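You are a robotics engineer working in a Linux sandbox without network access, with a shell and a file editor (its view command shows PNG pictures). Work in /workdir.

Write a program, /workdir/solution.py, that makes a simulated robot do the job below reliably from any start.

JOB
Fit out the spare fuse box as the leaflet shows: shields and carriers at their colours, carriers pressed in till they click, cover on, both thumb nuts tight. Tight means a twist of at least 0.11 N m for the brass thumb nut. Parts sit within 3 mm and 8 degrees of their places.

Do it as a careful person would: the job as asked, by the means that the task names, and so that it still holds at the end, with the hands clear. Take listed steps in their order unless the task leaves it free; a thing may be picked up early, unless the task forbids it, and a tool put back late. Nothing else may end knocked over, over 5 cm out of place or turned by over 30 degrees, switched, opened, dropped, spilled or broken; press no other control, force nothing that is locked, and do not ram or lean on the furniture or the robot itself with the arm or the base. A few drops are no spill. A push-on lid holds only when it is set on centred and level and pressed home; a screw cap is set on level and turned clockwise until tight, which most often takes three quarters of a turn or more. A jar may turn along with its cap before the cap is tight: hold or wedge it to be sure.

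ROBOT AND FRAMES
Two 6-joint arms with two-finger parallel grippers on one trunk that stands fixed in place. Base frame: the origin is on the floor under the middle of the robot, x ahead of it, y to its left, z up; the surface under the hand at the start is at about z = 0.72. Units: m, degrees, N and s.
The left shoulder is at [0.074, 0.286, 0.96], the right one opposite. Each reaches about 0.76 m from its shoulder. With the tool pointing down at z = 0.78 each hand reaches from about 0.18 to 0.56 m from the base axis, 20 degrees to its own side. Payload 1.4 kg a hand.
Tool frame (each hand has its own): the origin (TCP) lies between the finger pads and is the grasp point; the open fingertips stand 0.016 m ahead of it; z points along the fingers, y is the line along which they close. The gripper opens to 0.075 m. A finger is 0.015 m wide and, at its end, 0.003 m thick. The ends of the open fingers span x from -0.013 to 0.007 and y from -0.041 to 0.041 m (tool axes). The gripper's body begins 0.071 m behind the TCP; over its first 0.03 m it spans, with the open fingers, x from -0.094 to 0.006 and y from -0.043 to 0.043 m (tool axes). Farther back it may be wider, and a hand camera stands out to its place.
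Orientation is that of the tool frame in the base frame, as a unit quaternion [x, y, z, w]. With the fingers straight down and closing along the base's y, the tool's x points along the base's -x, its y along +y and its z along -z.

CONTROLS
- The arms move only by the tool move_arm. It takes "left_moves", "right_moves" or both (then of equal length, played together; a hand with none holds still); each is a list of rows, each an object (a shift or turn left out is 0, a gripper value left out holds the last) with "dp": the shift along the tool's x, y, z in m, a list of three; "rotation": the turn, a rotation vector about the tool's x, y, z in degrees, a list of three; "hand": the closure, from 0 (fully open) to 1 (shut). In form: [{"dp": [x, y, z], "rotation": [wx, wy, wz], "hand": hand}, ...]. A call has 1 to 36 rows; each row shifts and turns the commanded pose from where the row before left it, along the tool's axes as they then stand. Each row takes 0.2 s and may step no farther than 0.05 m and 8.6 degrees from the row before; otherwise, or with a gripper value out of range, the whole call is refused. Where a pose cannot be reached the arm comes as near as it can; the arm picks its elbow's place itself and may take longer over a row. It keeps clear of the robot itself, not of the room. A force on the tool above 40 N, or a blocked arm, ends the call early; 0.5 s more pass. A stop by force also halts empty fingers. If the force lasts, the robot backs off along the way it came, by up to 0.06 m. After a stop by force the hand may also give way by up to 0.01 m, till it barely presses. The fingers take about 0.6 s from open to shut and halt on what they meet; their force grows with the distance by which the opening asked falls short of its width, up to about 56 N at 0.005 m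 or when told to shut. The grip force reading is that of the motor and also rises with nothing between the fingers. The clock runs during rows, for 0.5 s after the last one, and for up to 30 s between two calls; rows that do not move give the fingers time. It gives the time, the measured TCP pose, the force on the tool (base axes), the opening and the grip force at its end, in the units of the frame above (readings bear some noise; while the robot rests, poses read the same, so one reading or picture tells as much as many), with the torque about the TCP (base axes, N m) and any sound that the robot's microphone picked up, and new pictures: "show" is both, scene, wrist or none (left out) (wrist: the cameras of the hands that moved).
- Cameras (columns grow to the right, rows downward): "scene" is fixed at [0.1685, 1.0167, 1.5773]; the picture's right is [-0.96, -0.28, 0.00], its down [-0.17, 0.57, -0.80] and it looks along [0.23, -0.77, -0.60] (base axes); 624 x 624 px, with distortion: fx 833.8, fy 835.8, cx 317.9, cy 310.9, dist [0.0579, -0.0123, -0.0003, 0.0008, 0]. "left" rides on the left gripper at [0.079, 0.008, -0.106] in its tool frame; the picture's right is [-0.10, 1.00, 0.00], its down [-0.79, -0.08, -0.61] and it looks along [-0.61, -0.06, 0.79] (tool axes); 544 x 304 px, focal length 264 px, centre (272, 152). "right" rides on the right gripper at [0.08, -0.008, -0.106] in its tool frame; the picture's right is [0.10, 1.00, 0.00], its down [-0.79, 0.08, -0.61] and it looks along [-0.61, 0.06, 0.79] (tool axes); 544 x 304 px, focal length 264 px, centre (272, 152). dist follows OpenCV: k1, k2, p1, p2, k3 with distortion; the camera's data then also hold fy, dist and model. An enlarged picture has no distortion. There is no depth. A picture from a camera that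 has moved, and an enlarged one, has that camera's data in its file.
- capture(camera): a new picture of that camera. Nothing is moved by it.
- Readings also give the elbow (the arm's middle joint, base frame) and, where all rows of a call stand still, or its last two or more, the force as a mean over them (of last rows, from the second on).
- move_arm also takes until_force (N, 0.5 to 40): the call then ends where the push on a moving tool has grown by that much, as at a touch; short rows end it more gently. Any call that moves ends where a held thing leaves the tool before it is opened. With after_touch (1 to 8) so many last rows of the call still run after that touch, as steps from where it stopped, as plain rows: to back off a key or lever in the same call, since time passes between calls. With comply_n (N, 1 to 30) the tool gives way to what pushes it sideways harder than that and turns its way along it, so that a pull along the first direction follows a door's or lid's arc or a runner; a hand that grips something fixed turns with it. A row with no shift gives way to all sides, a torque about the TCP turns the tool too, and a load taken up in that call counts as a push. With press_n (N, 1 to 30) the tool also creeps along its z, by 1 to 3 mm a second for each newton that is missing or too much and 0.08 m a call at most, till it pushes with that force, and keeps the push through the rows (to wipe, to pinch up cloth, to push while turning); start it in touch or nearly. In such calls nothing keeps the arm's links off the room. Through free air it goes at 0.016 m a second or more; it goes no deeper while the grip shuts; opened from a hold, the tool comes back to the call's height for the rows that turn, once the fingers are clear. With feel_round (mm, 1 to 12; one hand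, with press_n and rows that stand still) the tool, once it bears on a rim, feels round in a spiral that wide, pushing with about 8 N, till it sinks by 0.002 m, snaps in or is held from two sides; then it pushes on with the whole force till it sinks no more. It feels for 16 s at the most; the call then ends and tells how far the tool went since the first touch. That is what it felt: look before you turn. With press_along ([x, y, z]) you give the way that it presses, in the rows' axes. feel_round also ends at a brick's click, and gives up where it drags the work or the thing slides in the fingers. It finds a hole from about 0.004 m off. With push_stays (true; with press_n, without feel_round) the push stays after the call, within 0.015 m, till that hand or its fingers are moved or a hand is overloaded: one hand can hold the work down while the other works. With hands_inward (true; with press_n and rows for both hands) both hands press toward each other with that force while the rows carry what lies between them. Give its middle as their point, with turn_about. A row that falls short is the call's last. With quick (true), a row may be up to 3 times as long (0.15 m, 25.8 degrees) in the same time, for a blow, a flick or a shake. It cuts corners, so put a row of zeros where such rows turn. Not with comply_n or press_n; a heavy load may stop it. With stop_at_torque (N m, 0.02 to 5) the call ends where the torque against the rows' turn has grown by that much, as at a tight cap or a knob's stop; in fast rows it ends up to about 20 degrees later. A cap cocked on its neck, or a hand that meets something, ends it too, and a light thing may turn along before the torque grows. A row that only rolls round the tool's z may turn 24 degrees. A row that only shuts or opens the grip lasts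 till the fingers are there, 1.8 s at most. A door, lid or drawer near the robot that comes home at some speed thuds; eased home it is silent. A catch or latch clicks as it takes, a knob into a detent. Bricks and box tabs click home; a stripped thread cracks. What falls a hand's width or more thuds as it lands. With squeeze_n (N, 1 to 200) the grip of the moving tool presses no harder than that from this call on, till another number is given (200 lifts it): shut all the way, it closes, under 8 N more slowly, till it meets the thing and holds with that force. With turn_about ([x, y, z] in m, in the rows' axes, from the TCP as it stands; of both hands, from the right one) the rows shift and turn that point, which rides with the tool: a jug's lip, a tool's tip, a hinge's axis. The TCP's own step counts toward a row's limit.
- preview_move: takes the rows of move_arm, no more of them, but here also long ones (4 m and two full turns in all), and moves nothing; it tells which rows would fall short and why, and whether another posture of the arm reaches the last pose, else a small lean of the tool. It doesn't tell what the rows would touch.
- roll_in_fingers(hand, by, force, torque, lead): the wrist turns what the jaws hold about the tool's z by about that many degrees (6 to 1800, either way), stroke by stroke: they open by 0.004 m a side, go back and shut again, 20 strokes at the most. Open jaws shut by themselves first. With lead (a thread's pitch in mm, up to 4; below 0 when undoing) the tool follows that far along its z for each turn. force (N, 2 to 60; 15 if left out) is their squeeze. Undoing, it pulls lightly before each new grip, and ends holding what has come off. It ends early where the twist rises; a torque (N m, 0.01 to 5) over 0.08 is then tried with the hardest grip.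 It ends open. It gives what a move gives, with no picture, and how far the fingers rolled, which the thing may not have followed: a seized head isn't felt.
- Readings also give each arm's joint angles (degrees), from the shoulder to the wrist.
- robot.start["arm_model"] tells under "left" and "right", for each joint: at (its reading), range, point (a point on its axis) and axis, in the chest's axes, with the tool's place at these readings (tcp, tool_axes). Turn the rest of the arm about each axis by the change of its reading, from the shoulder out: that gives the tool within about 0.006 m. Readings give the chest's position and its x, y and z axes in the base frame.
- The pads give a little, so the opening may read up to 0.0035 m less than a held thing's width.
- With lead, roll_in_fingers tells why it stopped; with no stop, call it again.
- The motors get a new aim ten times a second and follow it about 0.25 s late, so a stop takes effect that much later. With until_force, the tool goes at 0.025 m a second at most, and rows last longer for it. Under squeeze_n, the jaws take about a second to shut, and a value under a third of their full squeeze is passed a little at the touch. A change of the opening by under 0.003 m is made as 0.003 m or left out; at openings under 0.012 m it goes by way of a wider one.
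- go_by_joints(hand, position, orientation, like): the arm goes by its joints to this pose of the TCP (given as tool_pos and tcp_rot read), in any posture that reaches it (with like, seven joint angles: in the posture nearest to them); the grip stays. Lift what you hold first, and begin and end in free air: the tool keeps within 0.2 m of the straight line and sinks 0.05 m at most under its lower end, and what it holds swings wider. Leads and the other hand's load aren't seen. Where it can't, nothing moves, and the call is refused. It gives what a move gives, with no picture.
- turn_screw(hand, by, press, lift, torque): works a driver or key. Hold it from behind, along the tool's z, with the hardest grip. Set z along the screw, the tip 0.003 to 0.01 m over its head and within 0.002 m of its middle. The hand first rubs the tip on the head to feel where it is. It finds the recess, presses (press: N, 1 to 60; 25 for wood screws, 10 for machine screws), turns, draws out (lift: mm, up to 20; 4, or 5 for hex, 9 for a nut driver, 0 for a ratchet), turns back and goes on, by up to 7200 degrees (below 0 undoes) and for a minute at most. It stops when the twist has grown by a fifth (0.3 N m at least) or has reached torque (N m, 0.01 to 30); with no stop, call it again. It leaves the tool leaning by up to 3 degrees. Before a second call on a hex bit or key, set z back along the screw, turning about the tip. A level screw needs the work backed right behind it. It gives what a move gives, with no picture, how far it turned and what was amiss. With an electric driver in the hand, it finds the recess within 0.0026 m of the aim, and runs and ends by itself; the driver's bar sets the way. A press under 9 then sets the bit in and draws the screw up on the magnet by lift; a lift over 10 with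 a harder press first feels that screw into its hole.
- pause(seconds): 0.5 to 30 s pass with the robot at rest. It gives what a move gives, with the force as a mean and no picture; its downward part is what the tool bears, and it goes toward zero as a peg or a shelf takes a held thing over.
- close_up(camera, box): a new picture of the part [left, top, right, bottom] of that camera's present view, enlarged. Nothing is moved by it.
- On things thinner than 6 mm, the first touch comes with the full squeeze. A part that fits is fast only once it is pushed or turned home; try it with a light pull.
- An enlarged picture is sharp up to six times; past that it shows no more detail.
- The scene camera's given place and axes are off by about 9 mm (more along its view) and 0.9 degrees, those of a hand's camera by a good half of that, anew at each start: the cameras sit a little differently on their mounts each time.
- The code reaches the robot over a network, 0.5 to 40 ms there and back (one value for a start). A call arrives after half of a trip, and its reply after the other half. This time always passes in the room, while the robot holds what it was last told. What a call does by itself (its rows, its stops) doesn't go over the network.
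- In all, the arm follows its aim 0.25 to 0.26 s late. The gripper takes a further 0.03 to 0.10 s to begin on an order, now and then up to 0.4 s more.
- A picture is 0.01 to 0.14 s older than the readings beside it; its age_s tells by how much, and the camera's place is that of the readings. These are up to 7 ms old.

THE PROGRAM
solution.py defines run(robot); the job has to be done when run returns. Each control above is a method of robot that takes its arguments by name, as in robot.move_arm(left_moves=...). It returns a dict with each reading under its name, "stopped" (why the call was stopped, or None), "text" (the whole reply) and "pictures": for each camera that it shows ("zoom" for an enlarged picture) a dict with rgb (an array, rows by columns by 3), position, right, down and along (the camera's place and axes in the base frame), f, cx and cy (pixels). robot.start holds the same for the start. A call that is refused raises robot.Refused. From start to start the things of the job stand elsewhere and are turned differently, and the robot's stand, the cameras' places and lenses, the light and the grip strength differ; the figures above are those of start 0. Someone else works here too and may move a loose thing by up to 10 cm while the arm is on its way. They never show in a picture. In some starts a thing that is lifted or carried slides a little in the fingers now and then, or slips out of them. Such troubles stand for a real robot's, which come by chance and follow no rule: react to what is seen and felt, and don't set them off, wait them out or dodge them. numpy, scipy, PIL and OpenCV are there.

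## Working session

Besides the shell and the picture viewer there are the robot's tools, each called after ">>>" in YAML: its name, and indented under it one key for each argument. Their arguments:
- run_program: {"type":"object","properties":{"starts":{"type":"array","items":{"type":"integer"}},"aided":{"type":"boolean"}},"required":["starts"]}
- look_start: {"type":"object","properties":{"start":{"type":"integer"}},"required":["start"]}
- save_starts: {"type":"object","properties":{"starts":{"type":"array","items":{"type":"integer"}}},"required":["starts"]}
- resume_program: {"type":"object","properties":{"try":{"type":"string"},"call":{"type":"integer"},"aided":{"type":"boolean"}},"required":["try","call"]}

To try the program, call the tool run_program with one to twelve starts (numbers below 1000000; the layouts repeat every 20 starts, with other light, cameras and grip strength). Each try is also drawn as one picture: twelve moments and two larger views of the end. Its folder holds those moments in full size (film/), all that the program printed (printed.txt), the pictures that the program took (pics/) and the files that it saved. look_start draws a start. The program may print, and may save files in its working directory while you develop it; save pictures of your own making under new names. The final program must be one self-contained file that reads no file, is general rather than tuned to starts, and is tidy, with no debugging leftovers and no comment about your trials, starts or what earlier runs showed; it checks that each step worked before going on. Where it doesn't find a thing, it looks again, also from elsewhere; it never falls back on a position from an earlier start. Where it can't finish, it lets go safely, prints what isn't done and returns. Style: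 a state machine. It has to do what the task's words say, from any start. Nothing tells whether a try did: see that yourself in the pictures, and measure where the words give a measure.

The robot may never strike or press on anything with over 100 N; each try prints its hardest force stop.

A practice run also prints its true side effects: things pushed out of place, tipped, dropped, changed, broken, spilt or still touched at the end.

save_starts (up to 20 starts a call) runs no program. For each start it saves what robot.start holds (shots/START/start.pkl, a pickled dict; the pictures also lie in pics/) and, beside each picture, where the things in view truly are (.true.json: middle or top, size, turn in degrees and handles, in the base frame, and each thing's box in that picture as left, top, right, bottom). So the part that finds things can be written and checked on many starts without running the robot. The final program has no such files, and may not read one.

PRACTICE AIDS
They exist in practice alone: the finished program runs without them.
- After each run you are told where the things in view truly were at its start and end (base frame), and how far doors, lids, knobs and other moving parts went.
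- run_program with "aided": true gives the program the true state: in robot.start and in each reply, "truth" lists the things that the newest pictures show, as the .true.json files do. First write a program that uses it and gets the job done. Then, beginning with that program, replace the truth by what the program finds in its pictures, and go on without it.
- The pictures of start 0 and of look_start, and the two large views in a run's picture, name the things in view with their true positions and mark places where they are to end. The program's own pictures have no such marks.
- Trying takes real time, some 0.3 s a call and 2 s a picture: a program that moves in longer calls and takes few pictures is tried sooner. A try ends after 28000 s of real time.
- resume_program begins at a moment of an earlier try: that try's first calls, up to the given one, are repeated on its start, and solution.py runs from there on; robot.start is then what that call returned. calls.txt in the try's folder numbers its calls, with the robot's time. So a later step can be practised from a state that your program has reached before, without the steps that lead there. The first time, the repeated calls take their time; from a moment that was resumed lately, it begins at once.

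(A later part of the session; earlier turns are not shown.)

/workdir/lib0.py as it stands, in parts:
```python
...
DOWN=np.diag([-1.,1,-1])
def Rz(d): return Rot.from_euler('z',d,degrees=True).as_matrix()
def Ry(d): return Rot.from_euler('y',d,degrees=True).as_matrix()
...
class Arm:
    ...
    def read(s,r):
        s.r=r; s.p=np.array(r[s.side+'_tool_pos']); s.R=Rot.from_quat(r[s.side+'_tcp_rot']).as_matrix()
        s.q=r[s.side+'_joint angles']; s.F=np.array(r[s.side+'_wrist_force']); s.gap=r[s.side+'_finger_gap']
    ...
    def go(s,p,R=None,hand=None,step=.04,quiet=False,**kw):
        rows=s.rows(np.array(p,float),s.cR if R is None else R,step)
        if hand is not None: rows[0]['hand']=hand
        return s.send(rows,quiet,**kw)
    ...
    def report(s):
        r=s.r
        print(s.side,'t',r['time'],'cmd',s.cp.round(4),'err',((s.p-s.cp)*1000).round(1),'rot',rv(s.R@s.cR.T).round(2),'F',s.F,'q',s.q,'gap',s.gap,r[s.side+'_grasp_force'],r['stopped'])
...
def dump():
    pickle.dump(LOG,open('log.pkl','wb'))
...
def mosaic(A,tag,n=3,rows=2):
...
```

View /workdir/runs/006_start14/mos_b1.png

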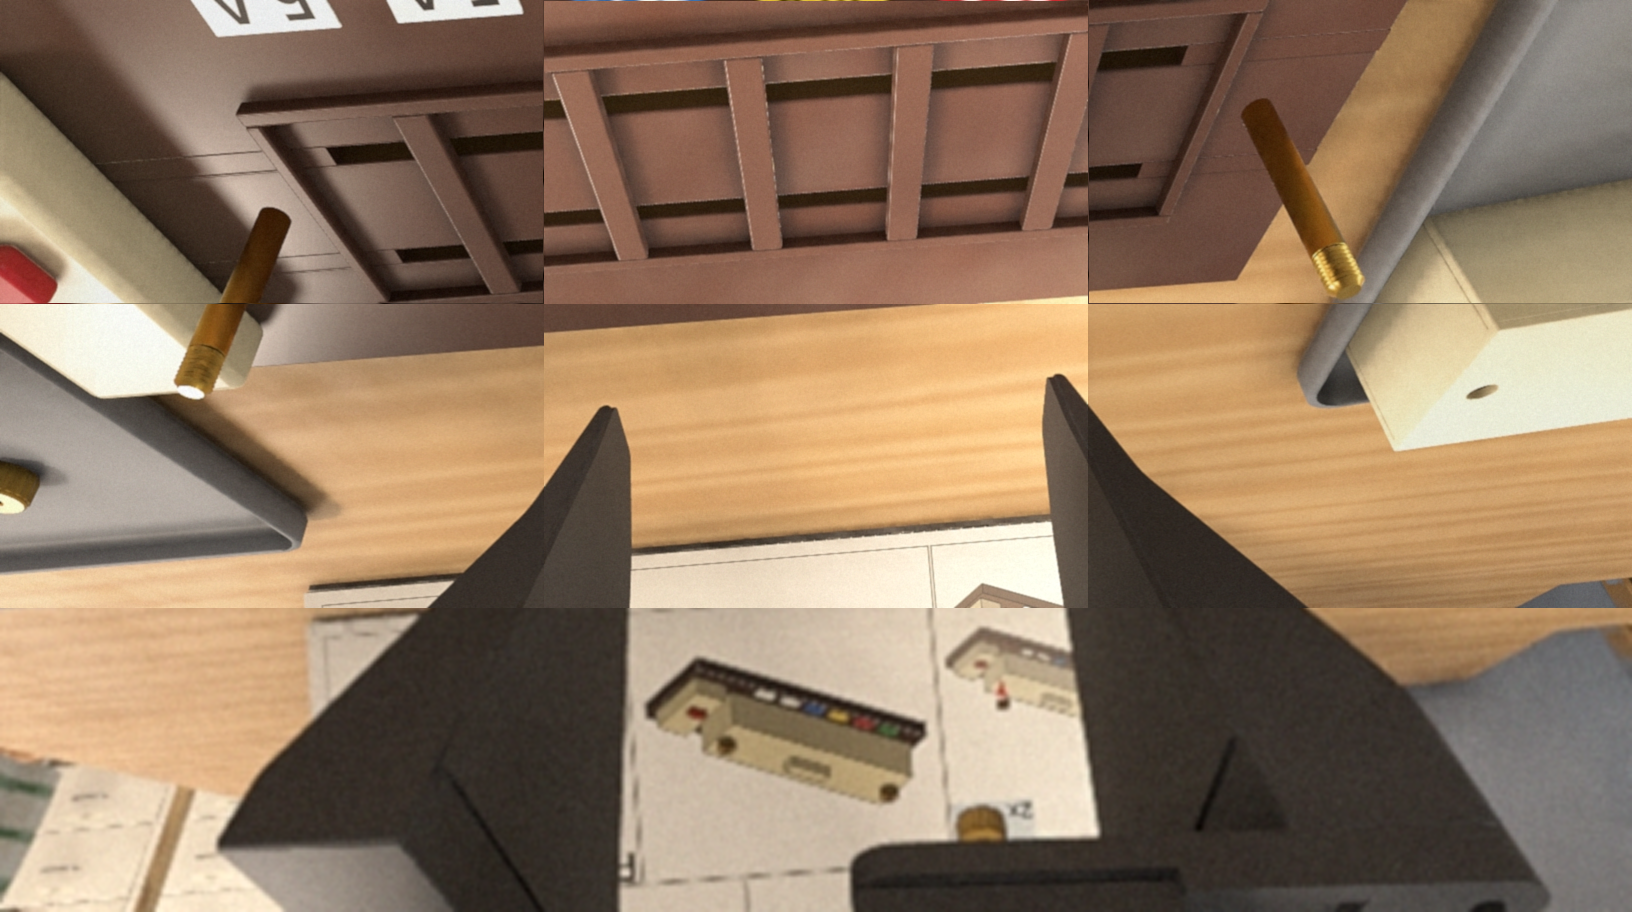

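View /workdir/runs/006_start14/mos_b0.png

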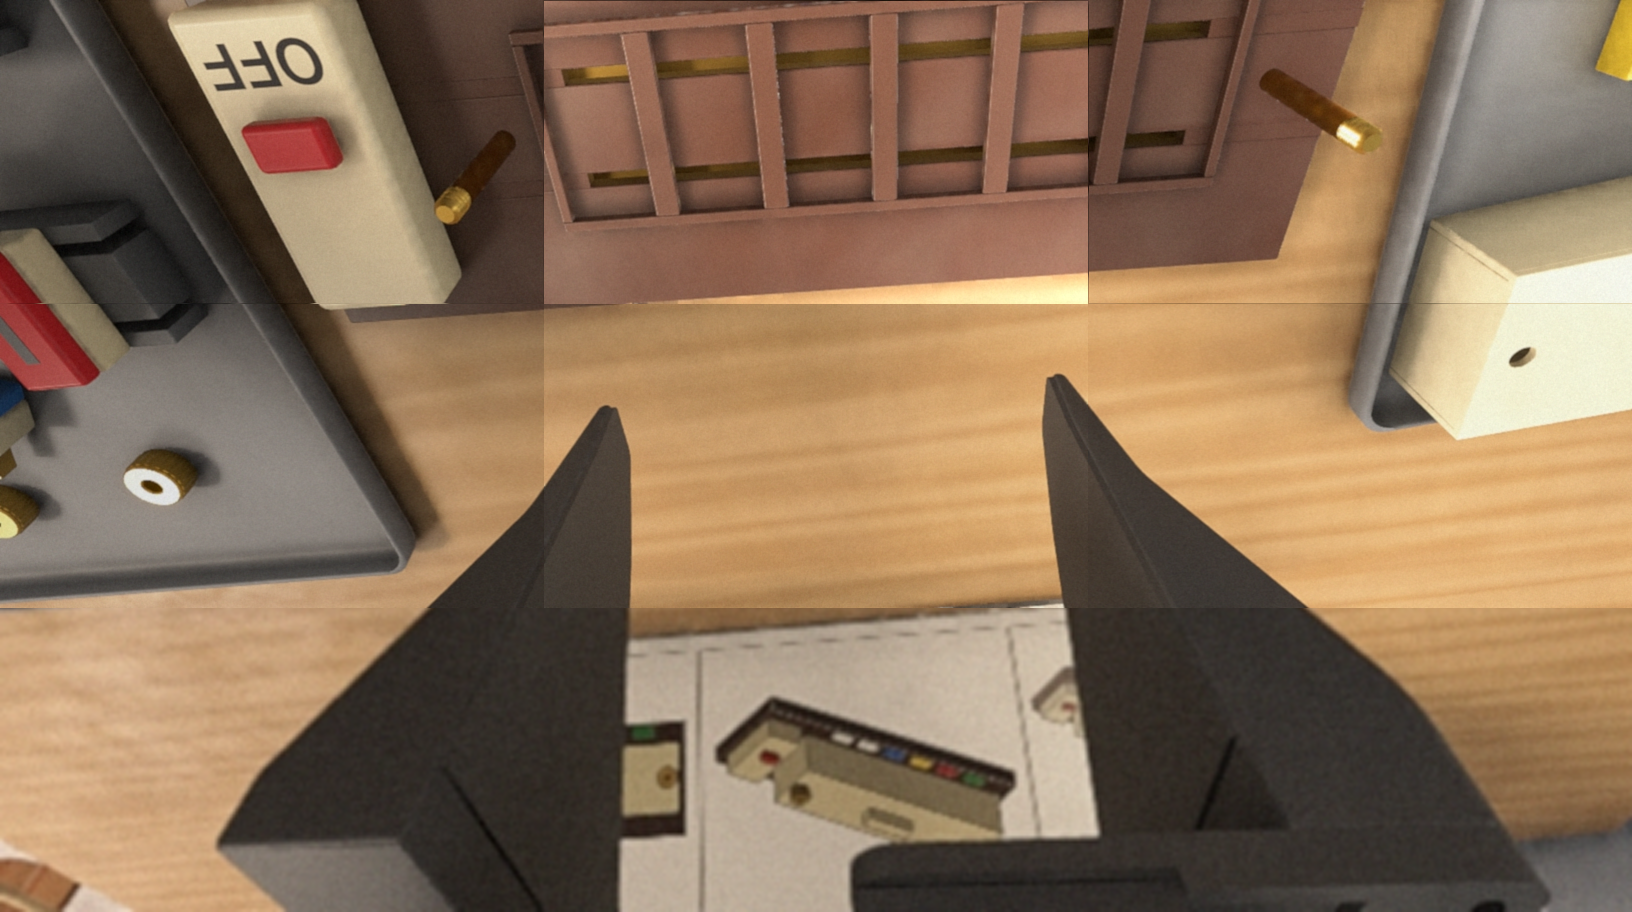

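View /workdir/runs/006_start14/mos_c0.png

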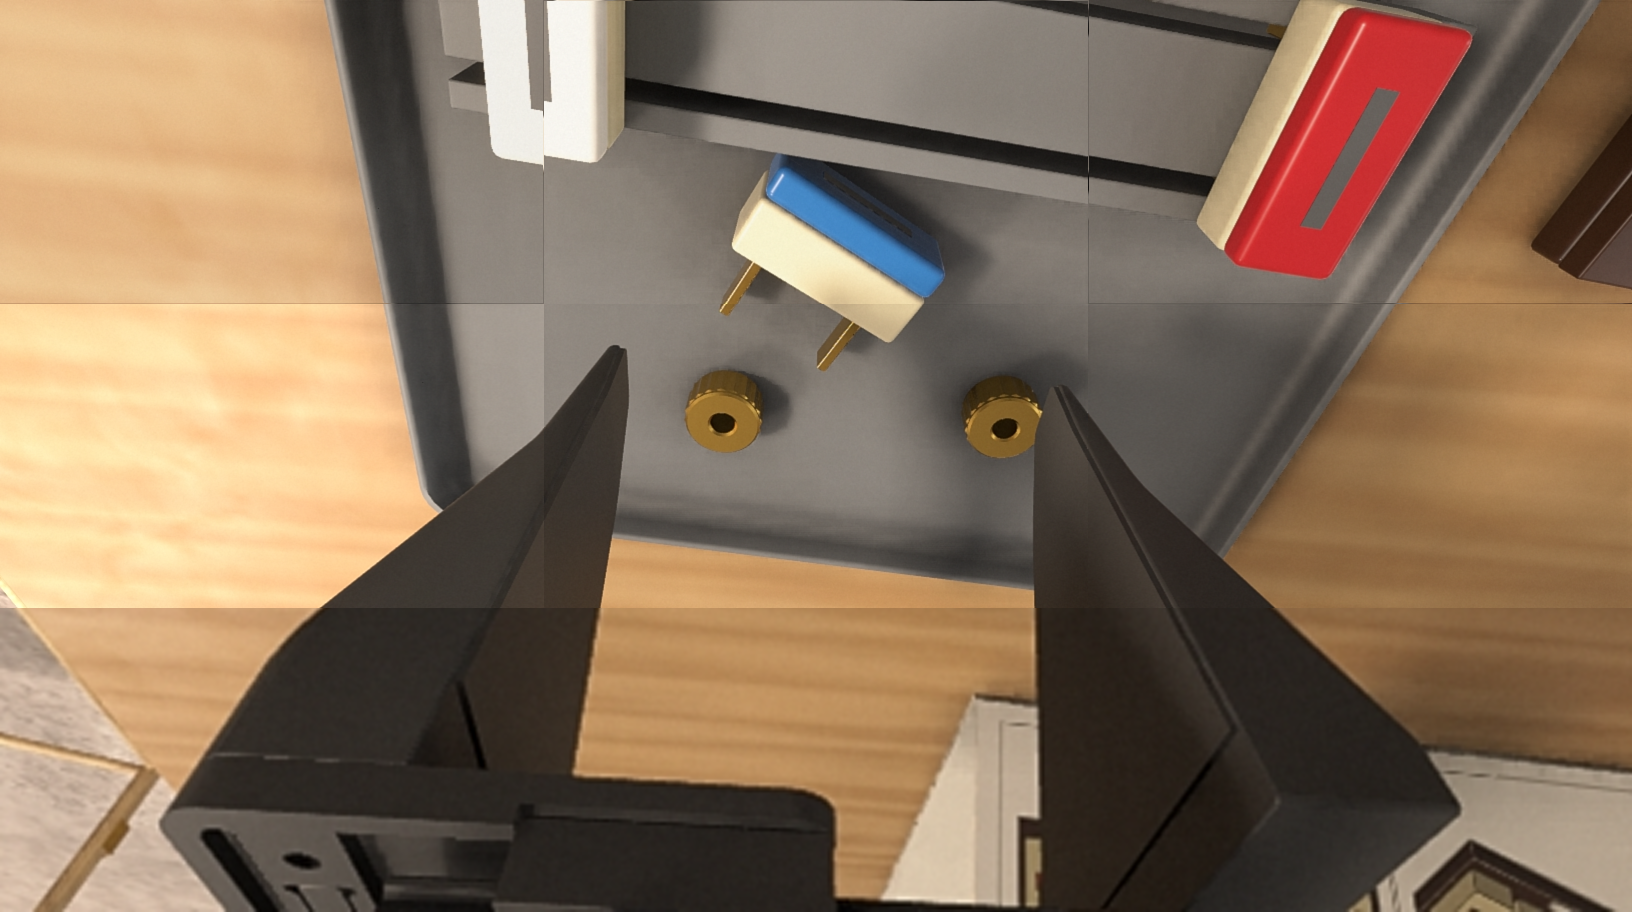

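View /workdir/runs/006_start14/mos_s1.png

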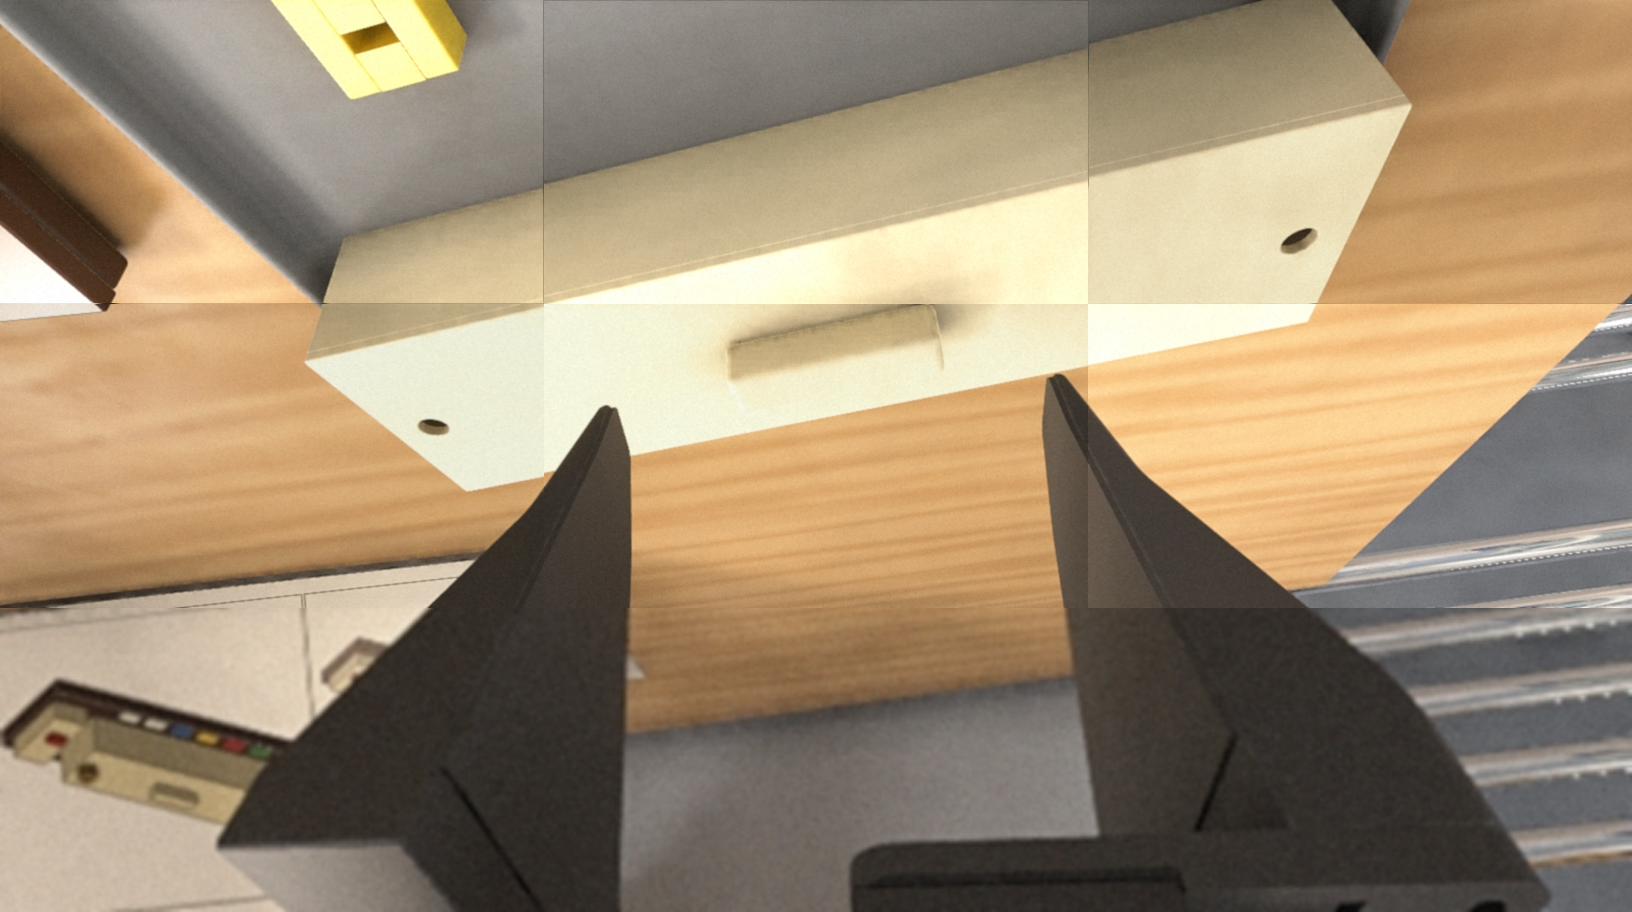

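```bash
cd /workdir; cat > solution.py <<'E'
import sys,os
sys.path.insert(0,'/workdir')
from lib0 import *
def run(robot):
    L=Arm(robot,'left'); R=Arm(robot,'right')
    def settle(A,n=1):
        for i in range(n):
            A.read(robot.pause(seconds=3 if n==1 else .5)); A.report()
    R.go([.36,-.2,.92],DOWN)
    L.go([.385,.19,.86],DOWN); settle(L,12); mosaic(L,'b0')
    L.go([.385,.2,.82],Ry(-22)@DOWN); settle(L);mosaic(L,'b1')
    L.go([.42,.25,.87],Rz(-80)@DOWN); settle(L);mosaic(L,'b2')
    L.go([.42,.12,.87],Rz(80)@DOWN); settle(L);mosaic(L,'b3')
    L.go([.43,.3,.88],DOWN);L.go([.4,.49,.79],DOWN); settle(L);mosaic(L,'s0')
    L.go([.49,.49,.83],Ry(-22)@DOWN); settle(L);mosaic(L,'s1')
    L.go([.4,.49,.9],DOWN)
    R.go([.47,-.14,.79],DOWN); settle(R);mosaic(R,'c0')
    R.go([.46,-.14,.8],Rz(60)@DOWN); settle(R);mosaic(R,'c1')
    R.go([.46,-.14,.8],Rz(-80)@DOWN); settle(R);mosaic(R,'c2')
    R.go([.35,-.12,.9],DOWN)
    dump()
E
```

```text
(no output)
```

>>> run_program:
  starts: [14]
  aided: true

```text
start 14: the program ran to its end; ended at 76 s after 96 calls; force stops 0; side effects: none; picture: runs/007_start14/film.png
truly, at the start (base frame, m): six-way fuse base middle [0.422, 0.177, 0.755], turned -96.0 degrees; green fuse shield middle [0.407, 0.495, 0.73], turned -9.0 degrees; red fuse shield middle [0.338, 0.554, 0.73], turned -87.0 degrees; yellow fuse shield middle [0.432, 0.42, 0.73], turned -87.0 degrees; blue fuse shield middle [0.346, 0.415, 0.73], turned -87.0 degrees; white fuse shield middle [0.423, 0.559, 0.73], turned -87.0 degrees; white fuse shield middle [0.342, 0.485, 0.73], turned -87.0 degrees; fuse cover middle [0.521, 0.495, 0.75], turned -87.0 degrees; green fuse carrier middle [0.333, -0.189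, 0.745], turned -95.0 degrees; red fuse carrier middle [0.431, -0.058, 0.745], turned -95.0 degrees; yellow fuse carrier middle [0.346, -0.05, 0.745], turned -95.0 degrees; blue fuse carrier middle [0.474, -0.148, 0.734], turned -37.0 degrees; white fuse carrier middle [0.339, -0.12, 0.745], turned -95.0 degrees; white fuse carrier middle [0.419, -0.197, 0.745], turned -95.0 degrees; brass thumb nut middle [0.514, -0.095, 0.73], turned -95.0 degrees; brass thumb nut middle [0.518, -0.171, 0.73], turned -105.0 degrees
truly, at the end (base frame, m): six-way fuse base middle [0.422, 0.177, 0.755], turned -96.0 degrees; green fuse shield middle [0.407, 0.495, 0.73], turned -9.0 degrees; red fuse shield middle [0.338, 0.554, 0.73], turned -87.0 degrees; yellow fuse shield middle [0.432, 0.42, 0.73], turned -87.0 degrees; blue fuse shield middle [0.346, 0.415, 0.73], turned -87.0 degrees; white fuse shield middle [0.423, 0.559, 0.73], turned -87.0 degrees; white fuse shield middle [0.342, 0.485, 0.73], turned -87.0 degrees; fuse cover middle [0.521, 0.495, 0.75], turned -87.0 degrees; green fuse carrier middle [0.333, -0.189, 0.745], turned -95.0 degrees; red fuse carrier middle [0.431, -0.058, 0.745], turned -95.0 degrees; yellow fuse carrier middle [0.346, -0.05, 0.745], turned -95.0 degrees; blue fuse carrier middle [0.474, -0.148, 0.734], turned -37.0 degrees; white fuse carrier middle [0.339, -0.12, 0.745], turned -95.0 degrees; white fuse carrier middle [0.419, -0.197, 0.745], turned -95.0 degrees; brass thumb nut middle [0.514, -0.095, 0.73], turned -95.0 degrees; brass thumb nut middle [0.518, -0.171, 0.73], turned -105.0 degrees
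0.0, 97.2, 56.0, 89.6, -65.0] gap 0.0749 0.0 None
left t 33.5 cmd [0.42 0.12 0.87] err [-4.1  2.  -6.5] rot [ 0.23  1.69 -2.91] F [ 3.1 -0.5 -0.7] q [20.1, 31.6, 0.0, 91.0, 59.1, 89.6, 97.1] gap 0.0749 0.0 None
left t 37.1 cmd [0.42 0.12 0.87] err [-1.2  1.  -6.5] rot [ 0.04  1.38 -0.39] F [ 3.6 -0.5  0. ] q [20.1, 31.5, 0.0, 91.1, 58.8, 89.6, 99.7] gap 0.0749 0.0 None
left t 40.4 cmd [0.43 0.3  0.88] err [-0.9 -5.5  1.4] rot [-0.23 -0.69  3.21] F [-3.8  1.3 -0.4] q [0.3, 33.3, 0.0, 83.9, 62.1, 89.7, 3.5] gap 0.0749 0.1 None
left t 42.2 cmd [0.4  0.49 0.79] err [-8.3 -6.   3.7] rot [-0.69  1.15  1.83] F [-3.2 -1.   0.7] q [-26.3, 43.5, 0.0, 88.3, 49.5, 89.8, -24.5] gap 0.0749 0.1 None
left t 45.7 cmd [0.4  0.49 0.79] err [-5.2 -1.1  4.4] rot [-0.46  0.46  0.69] F [-2.5 -0.5  0.5] q [-26.6, 43.6, 0.0, 87.8, 49.1, 89.8, -25.9] gap 0.0749 0.1 None
left t 47.5 cmd [0.49 0.49 0.83] err [-18.5   1.  -18.5] rot [-0.45  4.86 -0.09] F [ 0.  -0.4 -1.4] q [-25.5, 42.1, 0.0, 85.3, 37.1, 82.3, -24.3] gap 0.0749 0.1 None
left t 51.0 cmd [0.49 0.49 0.83] err [-12.2   1.3 -16.5] rot [-0.61  3.11  0.12] F [ 0.2  0.9 -1.3] q [-25.5, 41.9, 0.0, 85.3, 35.8, 81.5, -24.0] gap 0.0749 0.0 None
left t 52.8 cmd [0.4  0.49 0.9 ] err [ 11.7  -2.6 -15.2] rot [-0.69 -2.06  0.46] F [-0.4 -0.9 -0.3] q [-25.9, 38.1, 0.0, 75.0, 65.4, 88.6, -25.5] gap 0.0749 0.1 None
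right t 54.4 cmd [ 0.47 -0.14  0.79] err [-3.  -4.3  3.2] rot [ 0.57 -0.    0.34] F [-3.4 -1.3 -0.3] q [18.9, 55.1, 0.0, 66.6, 58.2, 89.4, 18.5] gap 0.0749 0.0 None
right t 57.9 cmd [ 0.47 -0.14  0.79] err [-0.5 -3.1  3.5] rot [ 0.69 -0.34  0.34] F [-5.2 -1.4  0.9] q [18.9, 55.3, 0.0, 66.0, 58.2, 89.4, 18.7] gap 0.0749 0.0 None
right t 60.7 cmd [ 0.46 -0.14  0.8 ] err [-4.1 -1.  -8.8] rot [-0.31  1.68 -3.13] F [ 3.2  1.5 -0.4] q [24.8, 53.7, 0.0, 69.9, 58.0, 89.5, -32.0] gap 0.0749 0.1 None
right t 64.2 cmd [ 0.46 -0.14  0.8 ] err [-3.2 -1.8 -9.7] rot [-0.25  1.58 -0.92] F [ 4.8  1.  -0.6] q [24.9, 53.6, 0.0, 70.3, 57.6, 89.5, -34.2] gap 0.0749 0.0 None
right t 69.1 cmd [ 0.46 -0.14  0.8 ] err [-6.7  2.5 -7.8] rot [0.09 1.72 3.07] F [2.7 1.2 0. ] q [16.3, 44.2, 0.0, 87.2, 50.3, 89.5, 93.2] gap 0.0749 0.1 None
right t 72.6 cmd [ 0.46 -0.14  0.8 ] err [-3.4  3.1 -8.1] rot [0.14 1.23 0.96] F [ 3.3  1.4 -1.6] q [16.3, 44.2, 0.0, 87.4, 49.7, 89.5, 95.4] gap 0.0749 0.1 None
right t 75.8 cmd [ 0.35 -0.12  0.9 ] err [ 7.   5.1 -4.1] rot [ 0.69 -0.46 -2.75] F [2.  1.6 0.9] q [28.0, 26.8, 0.0, 90.6, 62.0, 89.6, 30.9] gap 0.0749 0.1 None
```

```bash
cd /workdir; head -16 runs/007_start14/printed.txt; python3 - <<'E'
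from PIL import Image
import numpy as np
d='runs/007_start14/'
Image.fromarray(np.vstack([np.array(Image.open(d+f'mos_{t}.png'))[:608] for t in ('b0','b1')])).save('v/a.png')
Image.fromarray(np.vstack([np.array(Image.open(d+f'mos_{t}.png'))[:608] for t in ('b2','b3')])).save('v/b.png')
E
```

```text
right t 1.8 cmd [ 0.36 -0.2   0.92] err [-0.5  3.3  7.2] rot [ 0.8  -0.57 -1.72] F [-0.3 -0.4  1.9] q [16.3, 19.0, 0.0, 94.2, 65.9, 89.4, 18.0] gap 0.0749 0.1 None
left t 3.3 cmd [0.385 0.19  0.86 ] err [-8.3  7.2  2.4] rot [ 0.8   1.03 -1.15] F [-2.7  1.2 -0.9] q [16.2, 28.2, 0.0, 96.6, 56.3, 90.5, 15.1] gap 0.0749 0.2 None
left t 4.3 cmd [0.385 0.19  0.86 ] err [-5.9  5.3  2.4] rot [ 0.57  0.57 -0.11] F [-3.5  0.5 -0.4] q [16.3, 28.4, 0.0, 96.3, 56.0, 90.4, 16.2] gap 0.0749 0.1 None
left t 5.4 cmd [0.385 0.19  0.86 ] err [-5.9  5.3  2.4] rot [ 0.57  0.57 -0.11] F [-3.8  1.8 -0.1] q [16.3, 28.4, 0.0, 96.3, 56.0, 90.4, 16.2] gap 0.0749 0.0 None
left t 6.4 cmd [0.385 0.19  0.86 ] err [-5.9  5.3  2.4] rot [ 0.57  0.57 -0.11] F [-3.4  0.6 -0.3] q [16.3, 28.4, 0.0, 96.3, 56.0, 90.4, 16.2] gap 0.0749 0.0 None
left t 7.5 cmd [0.385 0.19  0.86 ] err [-5.9  5.3  2.4] rot [ 0.57  0.57 -0.11] F [-3.3  1.7 -0.9] q [16.3, 28.4, 0.0, 96.3, 56.0, 90.4, 16.2] gap 0.0749 0.1 None
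left t 8.5 cmd [0.385 0.19  0.86 ] err [-5.9  5.3  2.4] rot [ 0.57  0.57 -0.11] F [-3.2  1.5 -0.6] q [16.3, 28.4, 0.0, 96.3, 56.0, 90.4, 16.2] gap 0.0749 0.1 None
left t 9.5 cmd [0.385 0.19  0.86 ] err [-5.9  5.3  2.4] rot [ 0.57  0.57 -0.11] F [-2.6  1.3  0.1] q [16.3, 28.4, 0.0, 96.3, 56.0, 90.4, 16.2] gap 0.0749 0.1 None
left t 10.6 cmd [0.385 0.19  0.86 ] err [-5.9  5.3  2.4] rot [ 0.57  0.57 -0.11] F [-2.7  0.8  0.7] q [16.3, 28.4, 0.0, 96.3, 56.0, 90.4, 16.2] gap 0.0749 0.1 None
left t 11.6 cmd [0.385 0.19  0.86 ] err [-5.9  5.3  2.4] rot [ 0.57  0.57 -0.11] F [-3.7  1.9 -0.2] q [16.3, 28.4, 0.0, 96.3, 56.0, 90.4, 16.2] gap 0.0749 0.1 None
left t 12.7 cmd [0.385 0.19  0.86 ] err [-5.9  5.3  2.4] rot [ 0.57  0.57 -0.11] F [-4.1  0.6  0.4] q [16.3, 28.4, 0.0, 96.3, 56.0, 90.4, 16.2] gap 0.0749 0.1 None
left t 13.7 cmd [0.385 0.19  0.86 ] err [-5.9  5.3  2.4] rot [ 0.57  0.57 -0.11] F [-2.4  0.6  0.1] q [16.3, 28.4, 0.0, 96.3, 56.0, 90.4, 16.2] gap 0.0749 0.1 None
left t 14.7 cmd [0.385 0.19  0.86 ] err [-5.9  5.3  2.4] rot [ 0.57  0.57 -0.11] F [-3.7  1.9 -1. ] q [16.3, 28.4, 0.0, 96.3, 56.0, 90.4, 16.2] gap 0.0749 0.1 None
left t 15.8 cmd [0.385 0.19  0.86 ] err [-5.9  5.3  2.4] rot [ 0.57  0.57 -0.11] F [-3.2  1.2 -0.8] q [16.3, 28.4, 0.0, 96.3, 56.0, 90.4, 16.2] gap 0.0749 0.1 None
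left t 17.6 cmd [0.385 0.2   0.82 ] err [-16.9   4.   -6. ] rot [ 0.69  5.56 -0.57] F [ 2.1 -0.3 -1.2] q [17.9, 17.5, 0.0, 124.0, 23.0, 95.4, 16.5] gap 0.0749 0.1 None
left t 21.2 cmd [0.385 0.2   0.82 ] err [-1.   1.1 -3.8] rot [ 0.07  1.49 -0.34] F [ 2.8 -0.2 -0.9] q [17.9, 17.3, 0.0, 124.4, 18.7, 96.1, 16.5] gap 0.0749 0.1 None
```

View /workdir/v/a.png

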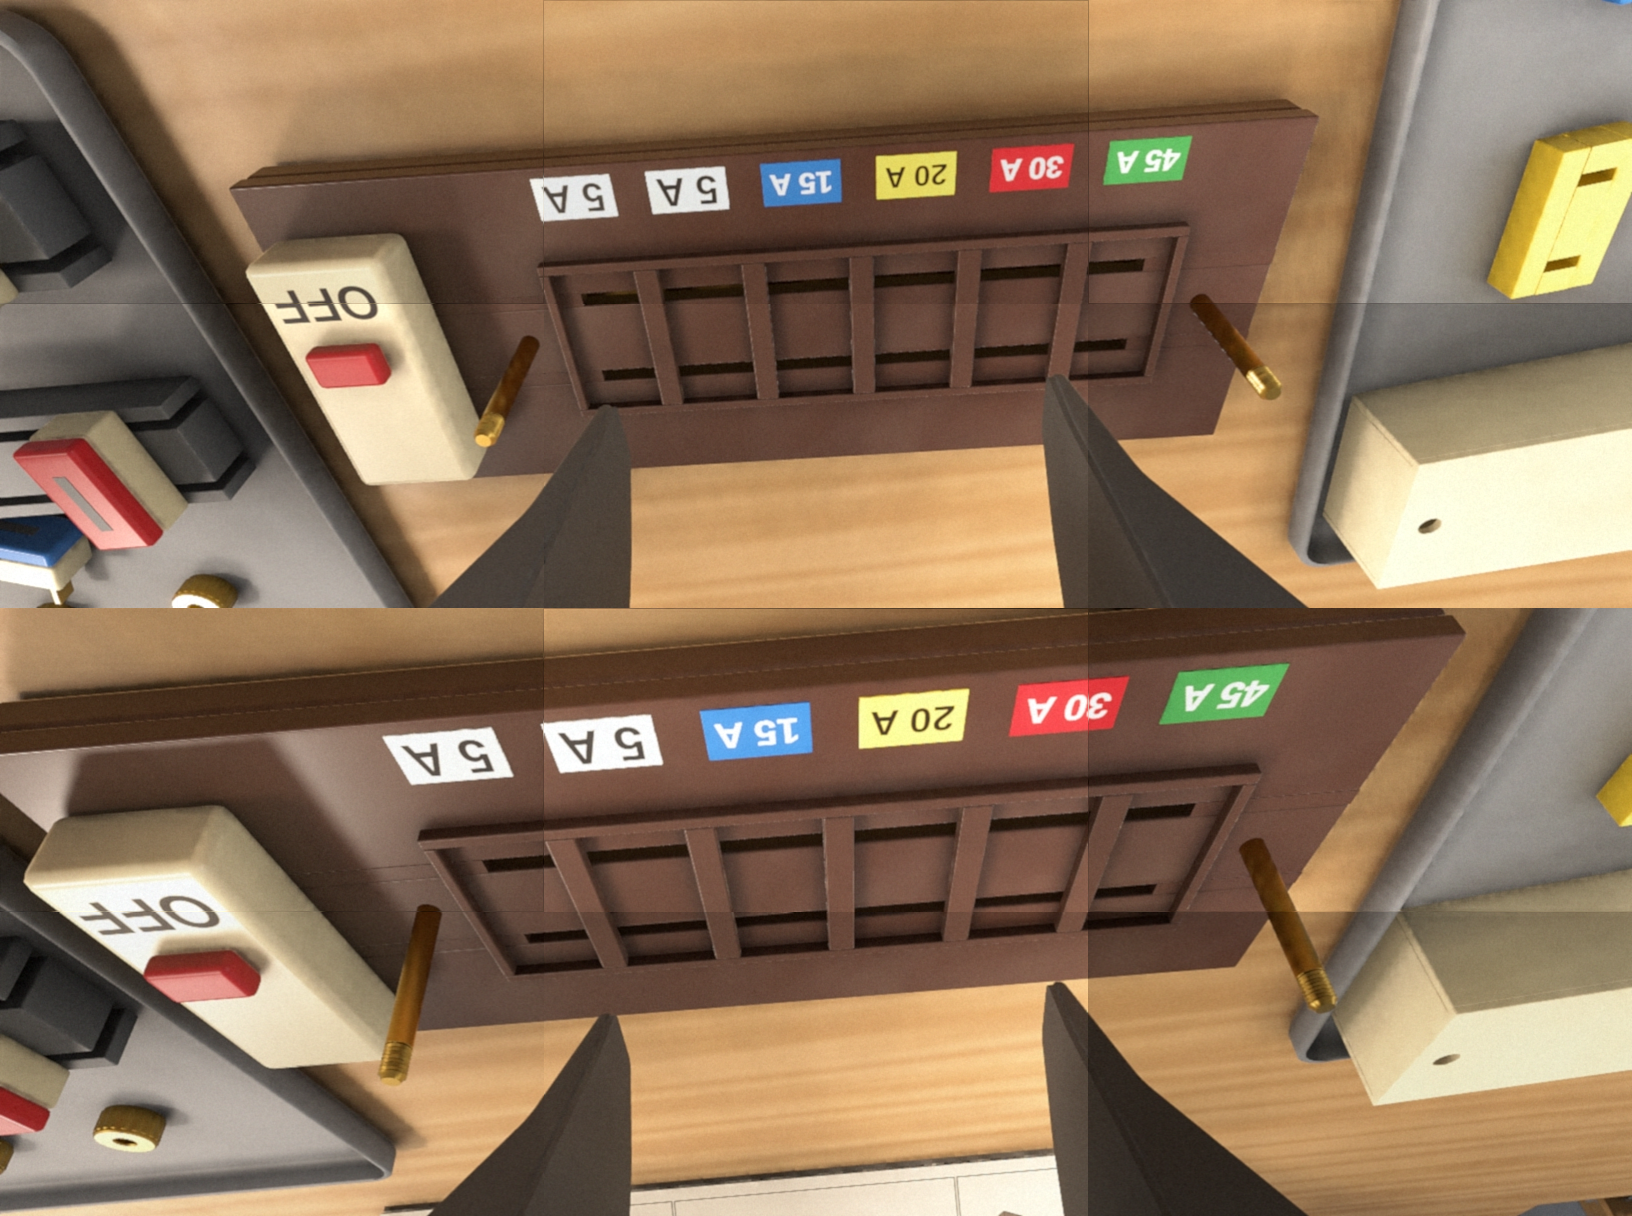

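View /workdir/v/b.png

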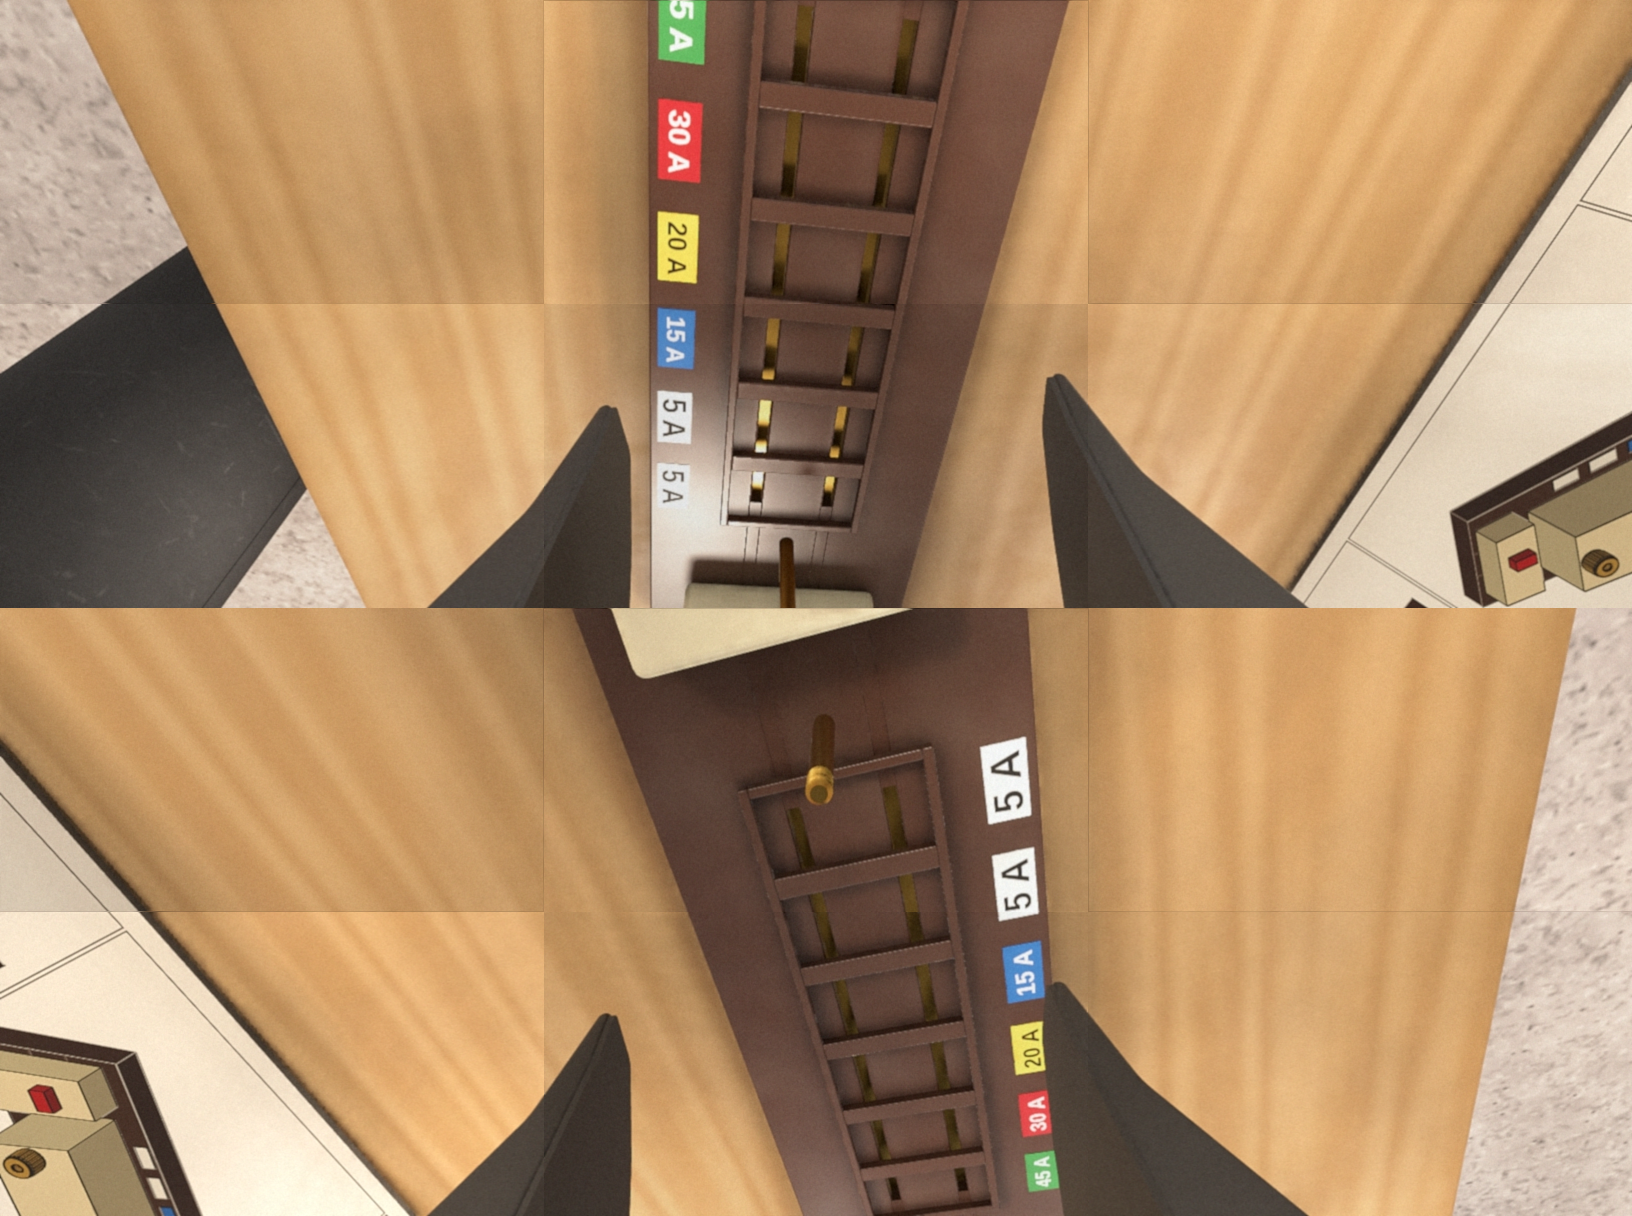

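```bash
cd /workdir; cat > ba.py <<'E'
import pickle, numpy as np, cv2
from scipy.optimize import least_squares
from scipy.spatial.transform import Rotation as Rot
np.set_printoptions(precision=2,suppress=True,linewidth=200)
LOG={l['tag']:l for l in pickle.load(open('runs/007_start14/log.pkl','rb'))}
obs={'b0':dict(FR=(231,188),FL=(1317,117),BL=(1214,433),w1a=(530,179),w1b=(611,174),w1c=(618,216),w1d=(541,221),ga=(1110,141),gb=(1192,136),gc=(1184,180),gd=(1103,185),
  ya=(876,157),yb=(957,151),yc=(955,195),yd=(876,199),sR=(529,343),sL=(1200,302),tR=(484,439),tL=(1270,390),fFR=(539,269),fFL=(1189,226),fBL=(1150,380),dn=(853,258),df=(854,394),bus1=(582,295),bus2=(1144,261),bus3=(603,371),bus4=(1126,340),foot=(1291,100)),
 'b1':dict(FL=(1465,25),BL=(1239,358),w1a=(384,129),w1b=(491,120),w1c=(513,168),w1d=(412,176),ga=(1181,64),gb=(1289,56),gc=(1262,107),gd=(1160,116),
  ya=(859,90),yb=(969,81),yc=(962,131),yd=(859,140),sR=(429,304),sL=(1251,238),tR=(393,471),tL=(1323,397),fFR=(420,235),fFL=(1261,169),fBL=(1174,318),dn=(824,212),df=(830,343),bus1=(482,253),bus2=(1195,197),bus3=(524,328),bus4=(1156,278)),
 'b3':dict(w1a=(1025,129),w1b=(1031,208),w1c=(988,216),w1d=(980,138),ga=(1055,543),gb=(1058,579),gc=(1029,583),gd=(1025,547),ya=(1043,413),yb=(1045,461),yc=(1015,466),yd=(1011,418),sR=(824,112),tR=(819,186),fFR=(933,139),fFL=(997,595))}
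names=sorted({k for o in obs.values() for k in o})
def proj(pic,R,t,P):
    c=(P-t)@R; return np.c_[c[:,0]/c[:,2]*pic['f']+pic['cx'],c[:,1]/c[:,2]*pic['f']+pic['cy']]
Rb=Rot.from_euler('z',-6,degrees=True).as_matrix(); tb=np.array([.422,.177,.735])
cams={}
for k in obs:
    p=LOG[k]['pic']; R=Rot.from_matrix(np.c_[p['right'],p['down'],p['along']]).as_matrix(); cams[k]=(Rb.T@R,Rb.T@(p['position']-tb))
X0=[]
for n in names:
    p=LOG['b0']['pic'];R,t=cams['b0'];u,v=obs['b0'][n];d=R@[(u-p['cx'])/p['f'],(v-p['cy'])/p['f'],1];X0.append(t-d*t[2]/d[2])
def un(x):
    return {k:(Rot.from_rotvec(x[6*i:6*i+3]).as_matrix()@cams[k][0],cams[k][1]+x[6*i+3:6*i+6]) for i,k in enumerate(obs)},dict(zip(names,x[18:].reshape(-1,3)))
def res(x):
    C,X=un(x);r=[]
    for k,o in obs.items():
        r.append((proj(LOG[k]['pic'],*C[k],np.array([X[n] for n in o]))-np.array(list(o.values()))).ravel())
    r+=[3e3*(X['FR']-[-.055,-.15,0]),3e3*(X['FL']-[-.055,.15,0]),3e3*(X['BL']-[.055,.15,0]),3e3*(X['foot'][:2]-[-.055,.15])]
    r.append(3e3*np.array([X[n][2] for n in names if n[0] in 'wgy']))
    return np.concatenate(r)
s=least_squares(res,np.r_[np.zeros(18),np.ravel(X0)],loss='soft_l1');C,X=un(s.x)
print(np.abs(s.fun).mean(),np.abs(s.fun).max())
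for n in names: print(n,X[n]*1000)
for i,k in enumerate(obs): print(k,np.degrees(s.x[6*i:6*i+3]),s.x[6*i+3:6*i+6]*1000)
pickle.dump(C,open('cams.pkl','wb'))
E
python3 ba.py; python3 - <<'E'
from PIL import Image
import numpy as np
d='runs/007_start14/'
Image.fromarray(np.vstack([np.array(Image.open(d+f'mos_{t}.png'))[:500] for t in ('c0','c1','c2')])).save('v/a.png')
Image.fromarray(np.vstack([np.array(Image.open(d+f'mos_{t}.png'))[:608] for t in ('s0','s1')])).save('v/b.png')
E
```

```text
0.482763276106599 3.8752481813260147
BL [ 54.62 150.47  -0.06]
FL [-54.82 149.92  -0.09]
FR [ -55.1  -150.09    0.03]
bus1 [-15.23 -60.98  -0.41]
bus2 [-14.45 112.25  -0.98]
bus3 [ 11.95 -60.61   1.22]
bus4 [ 12.87 111.43   0.1 ]
df [25.14 22.23  4.18]
dn [-24.04  22.92   4.19]
fBL [ 27.42 120.71   2.94]
fFL [-26.45 121.24   3.62]
fFR [-26.91 -69.84   4.15]
foot [-54.77 149.89 -14.67]
ga [-51.68  95.64   0.07]
gb [-51.57 117.25   0.11]
gc [-39.64 117.36   0.07]
gd [-39.68  95.39   0.21]
sL [  0.84 132.24  -0.53]
sR [  0.77 -82.03  -0.14]
tL [ -0.43 131.66  49.32]
tR [ -0.43 -80.32  50.7 ]
w1a [-51.82 -65.88  -0.05]
w1b [-51.89 -43.44   0.06]
w1c [-39.7  -43.8    0.05]
w1d [-39.7  -66.18  -0.04]
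ya [-51.5   31.19  -0.19]
yb [-51.52  53.4   -0.23]
yc [-39.56  53.34  -0.09]
yd [-39.8   31.04   0.11]
b0 [ 0.15 -2.85 -3.81] [ -6.26   3.97 -13.58]
b1 [ 1.16 -2.56 -3.42] [ -3.18   3.51 -11.59]
b3 [ 0.8  -5.19 -3.4 ] [-16.85  -6.97  -8.93]
```

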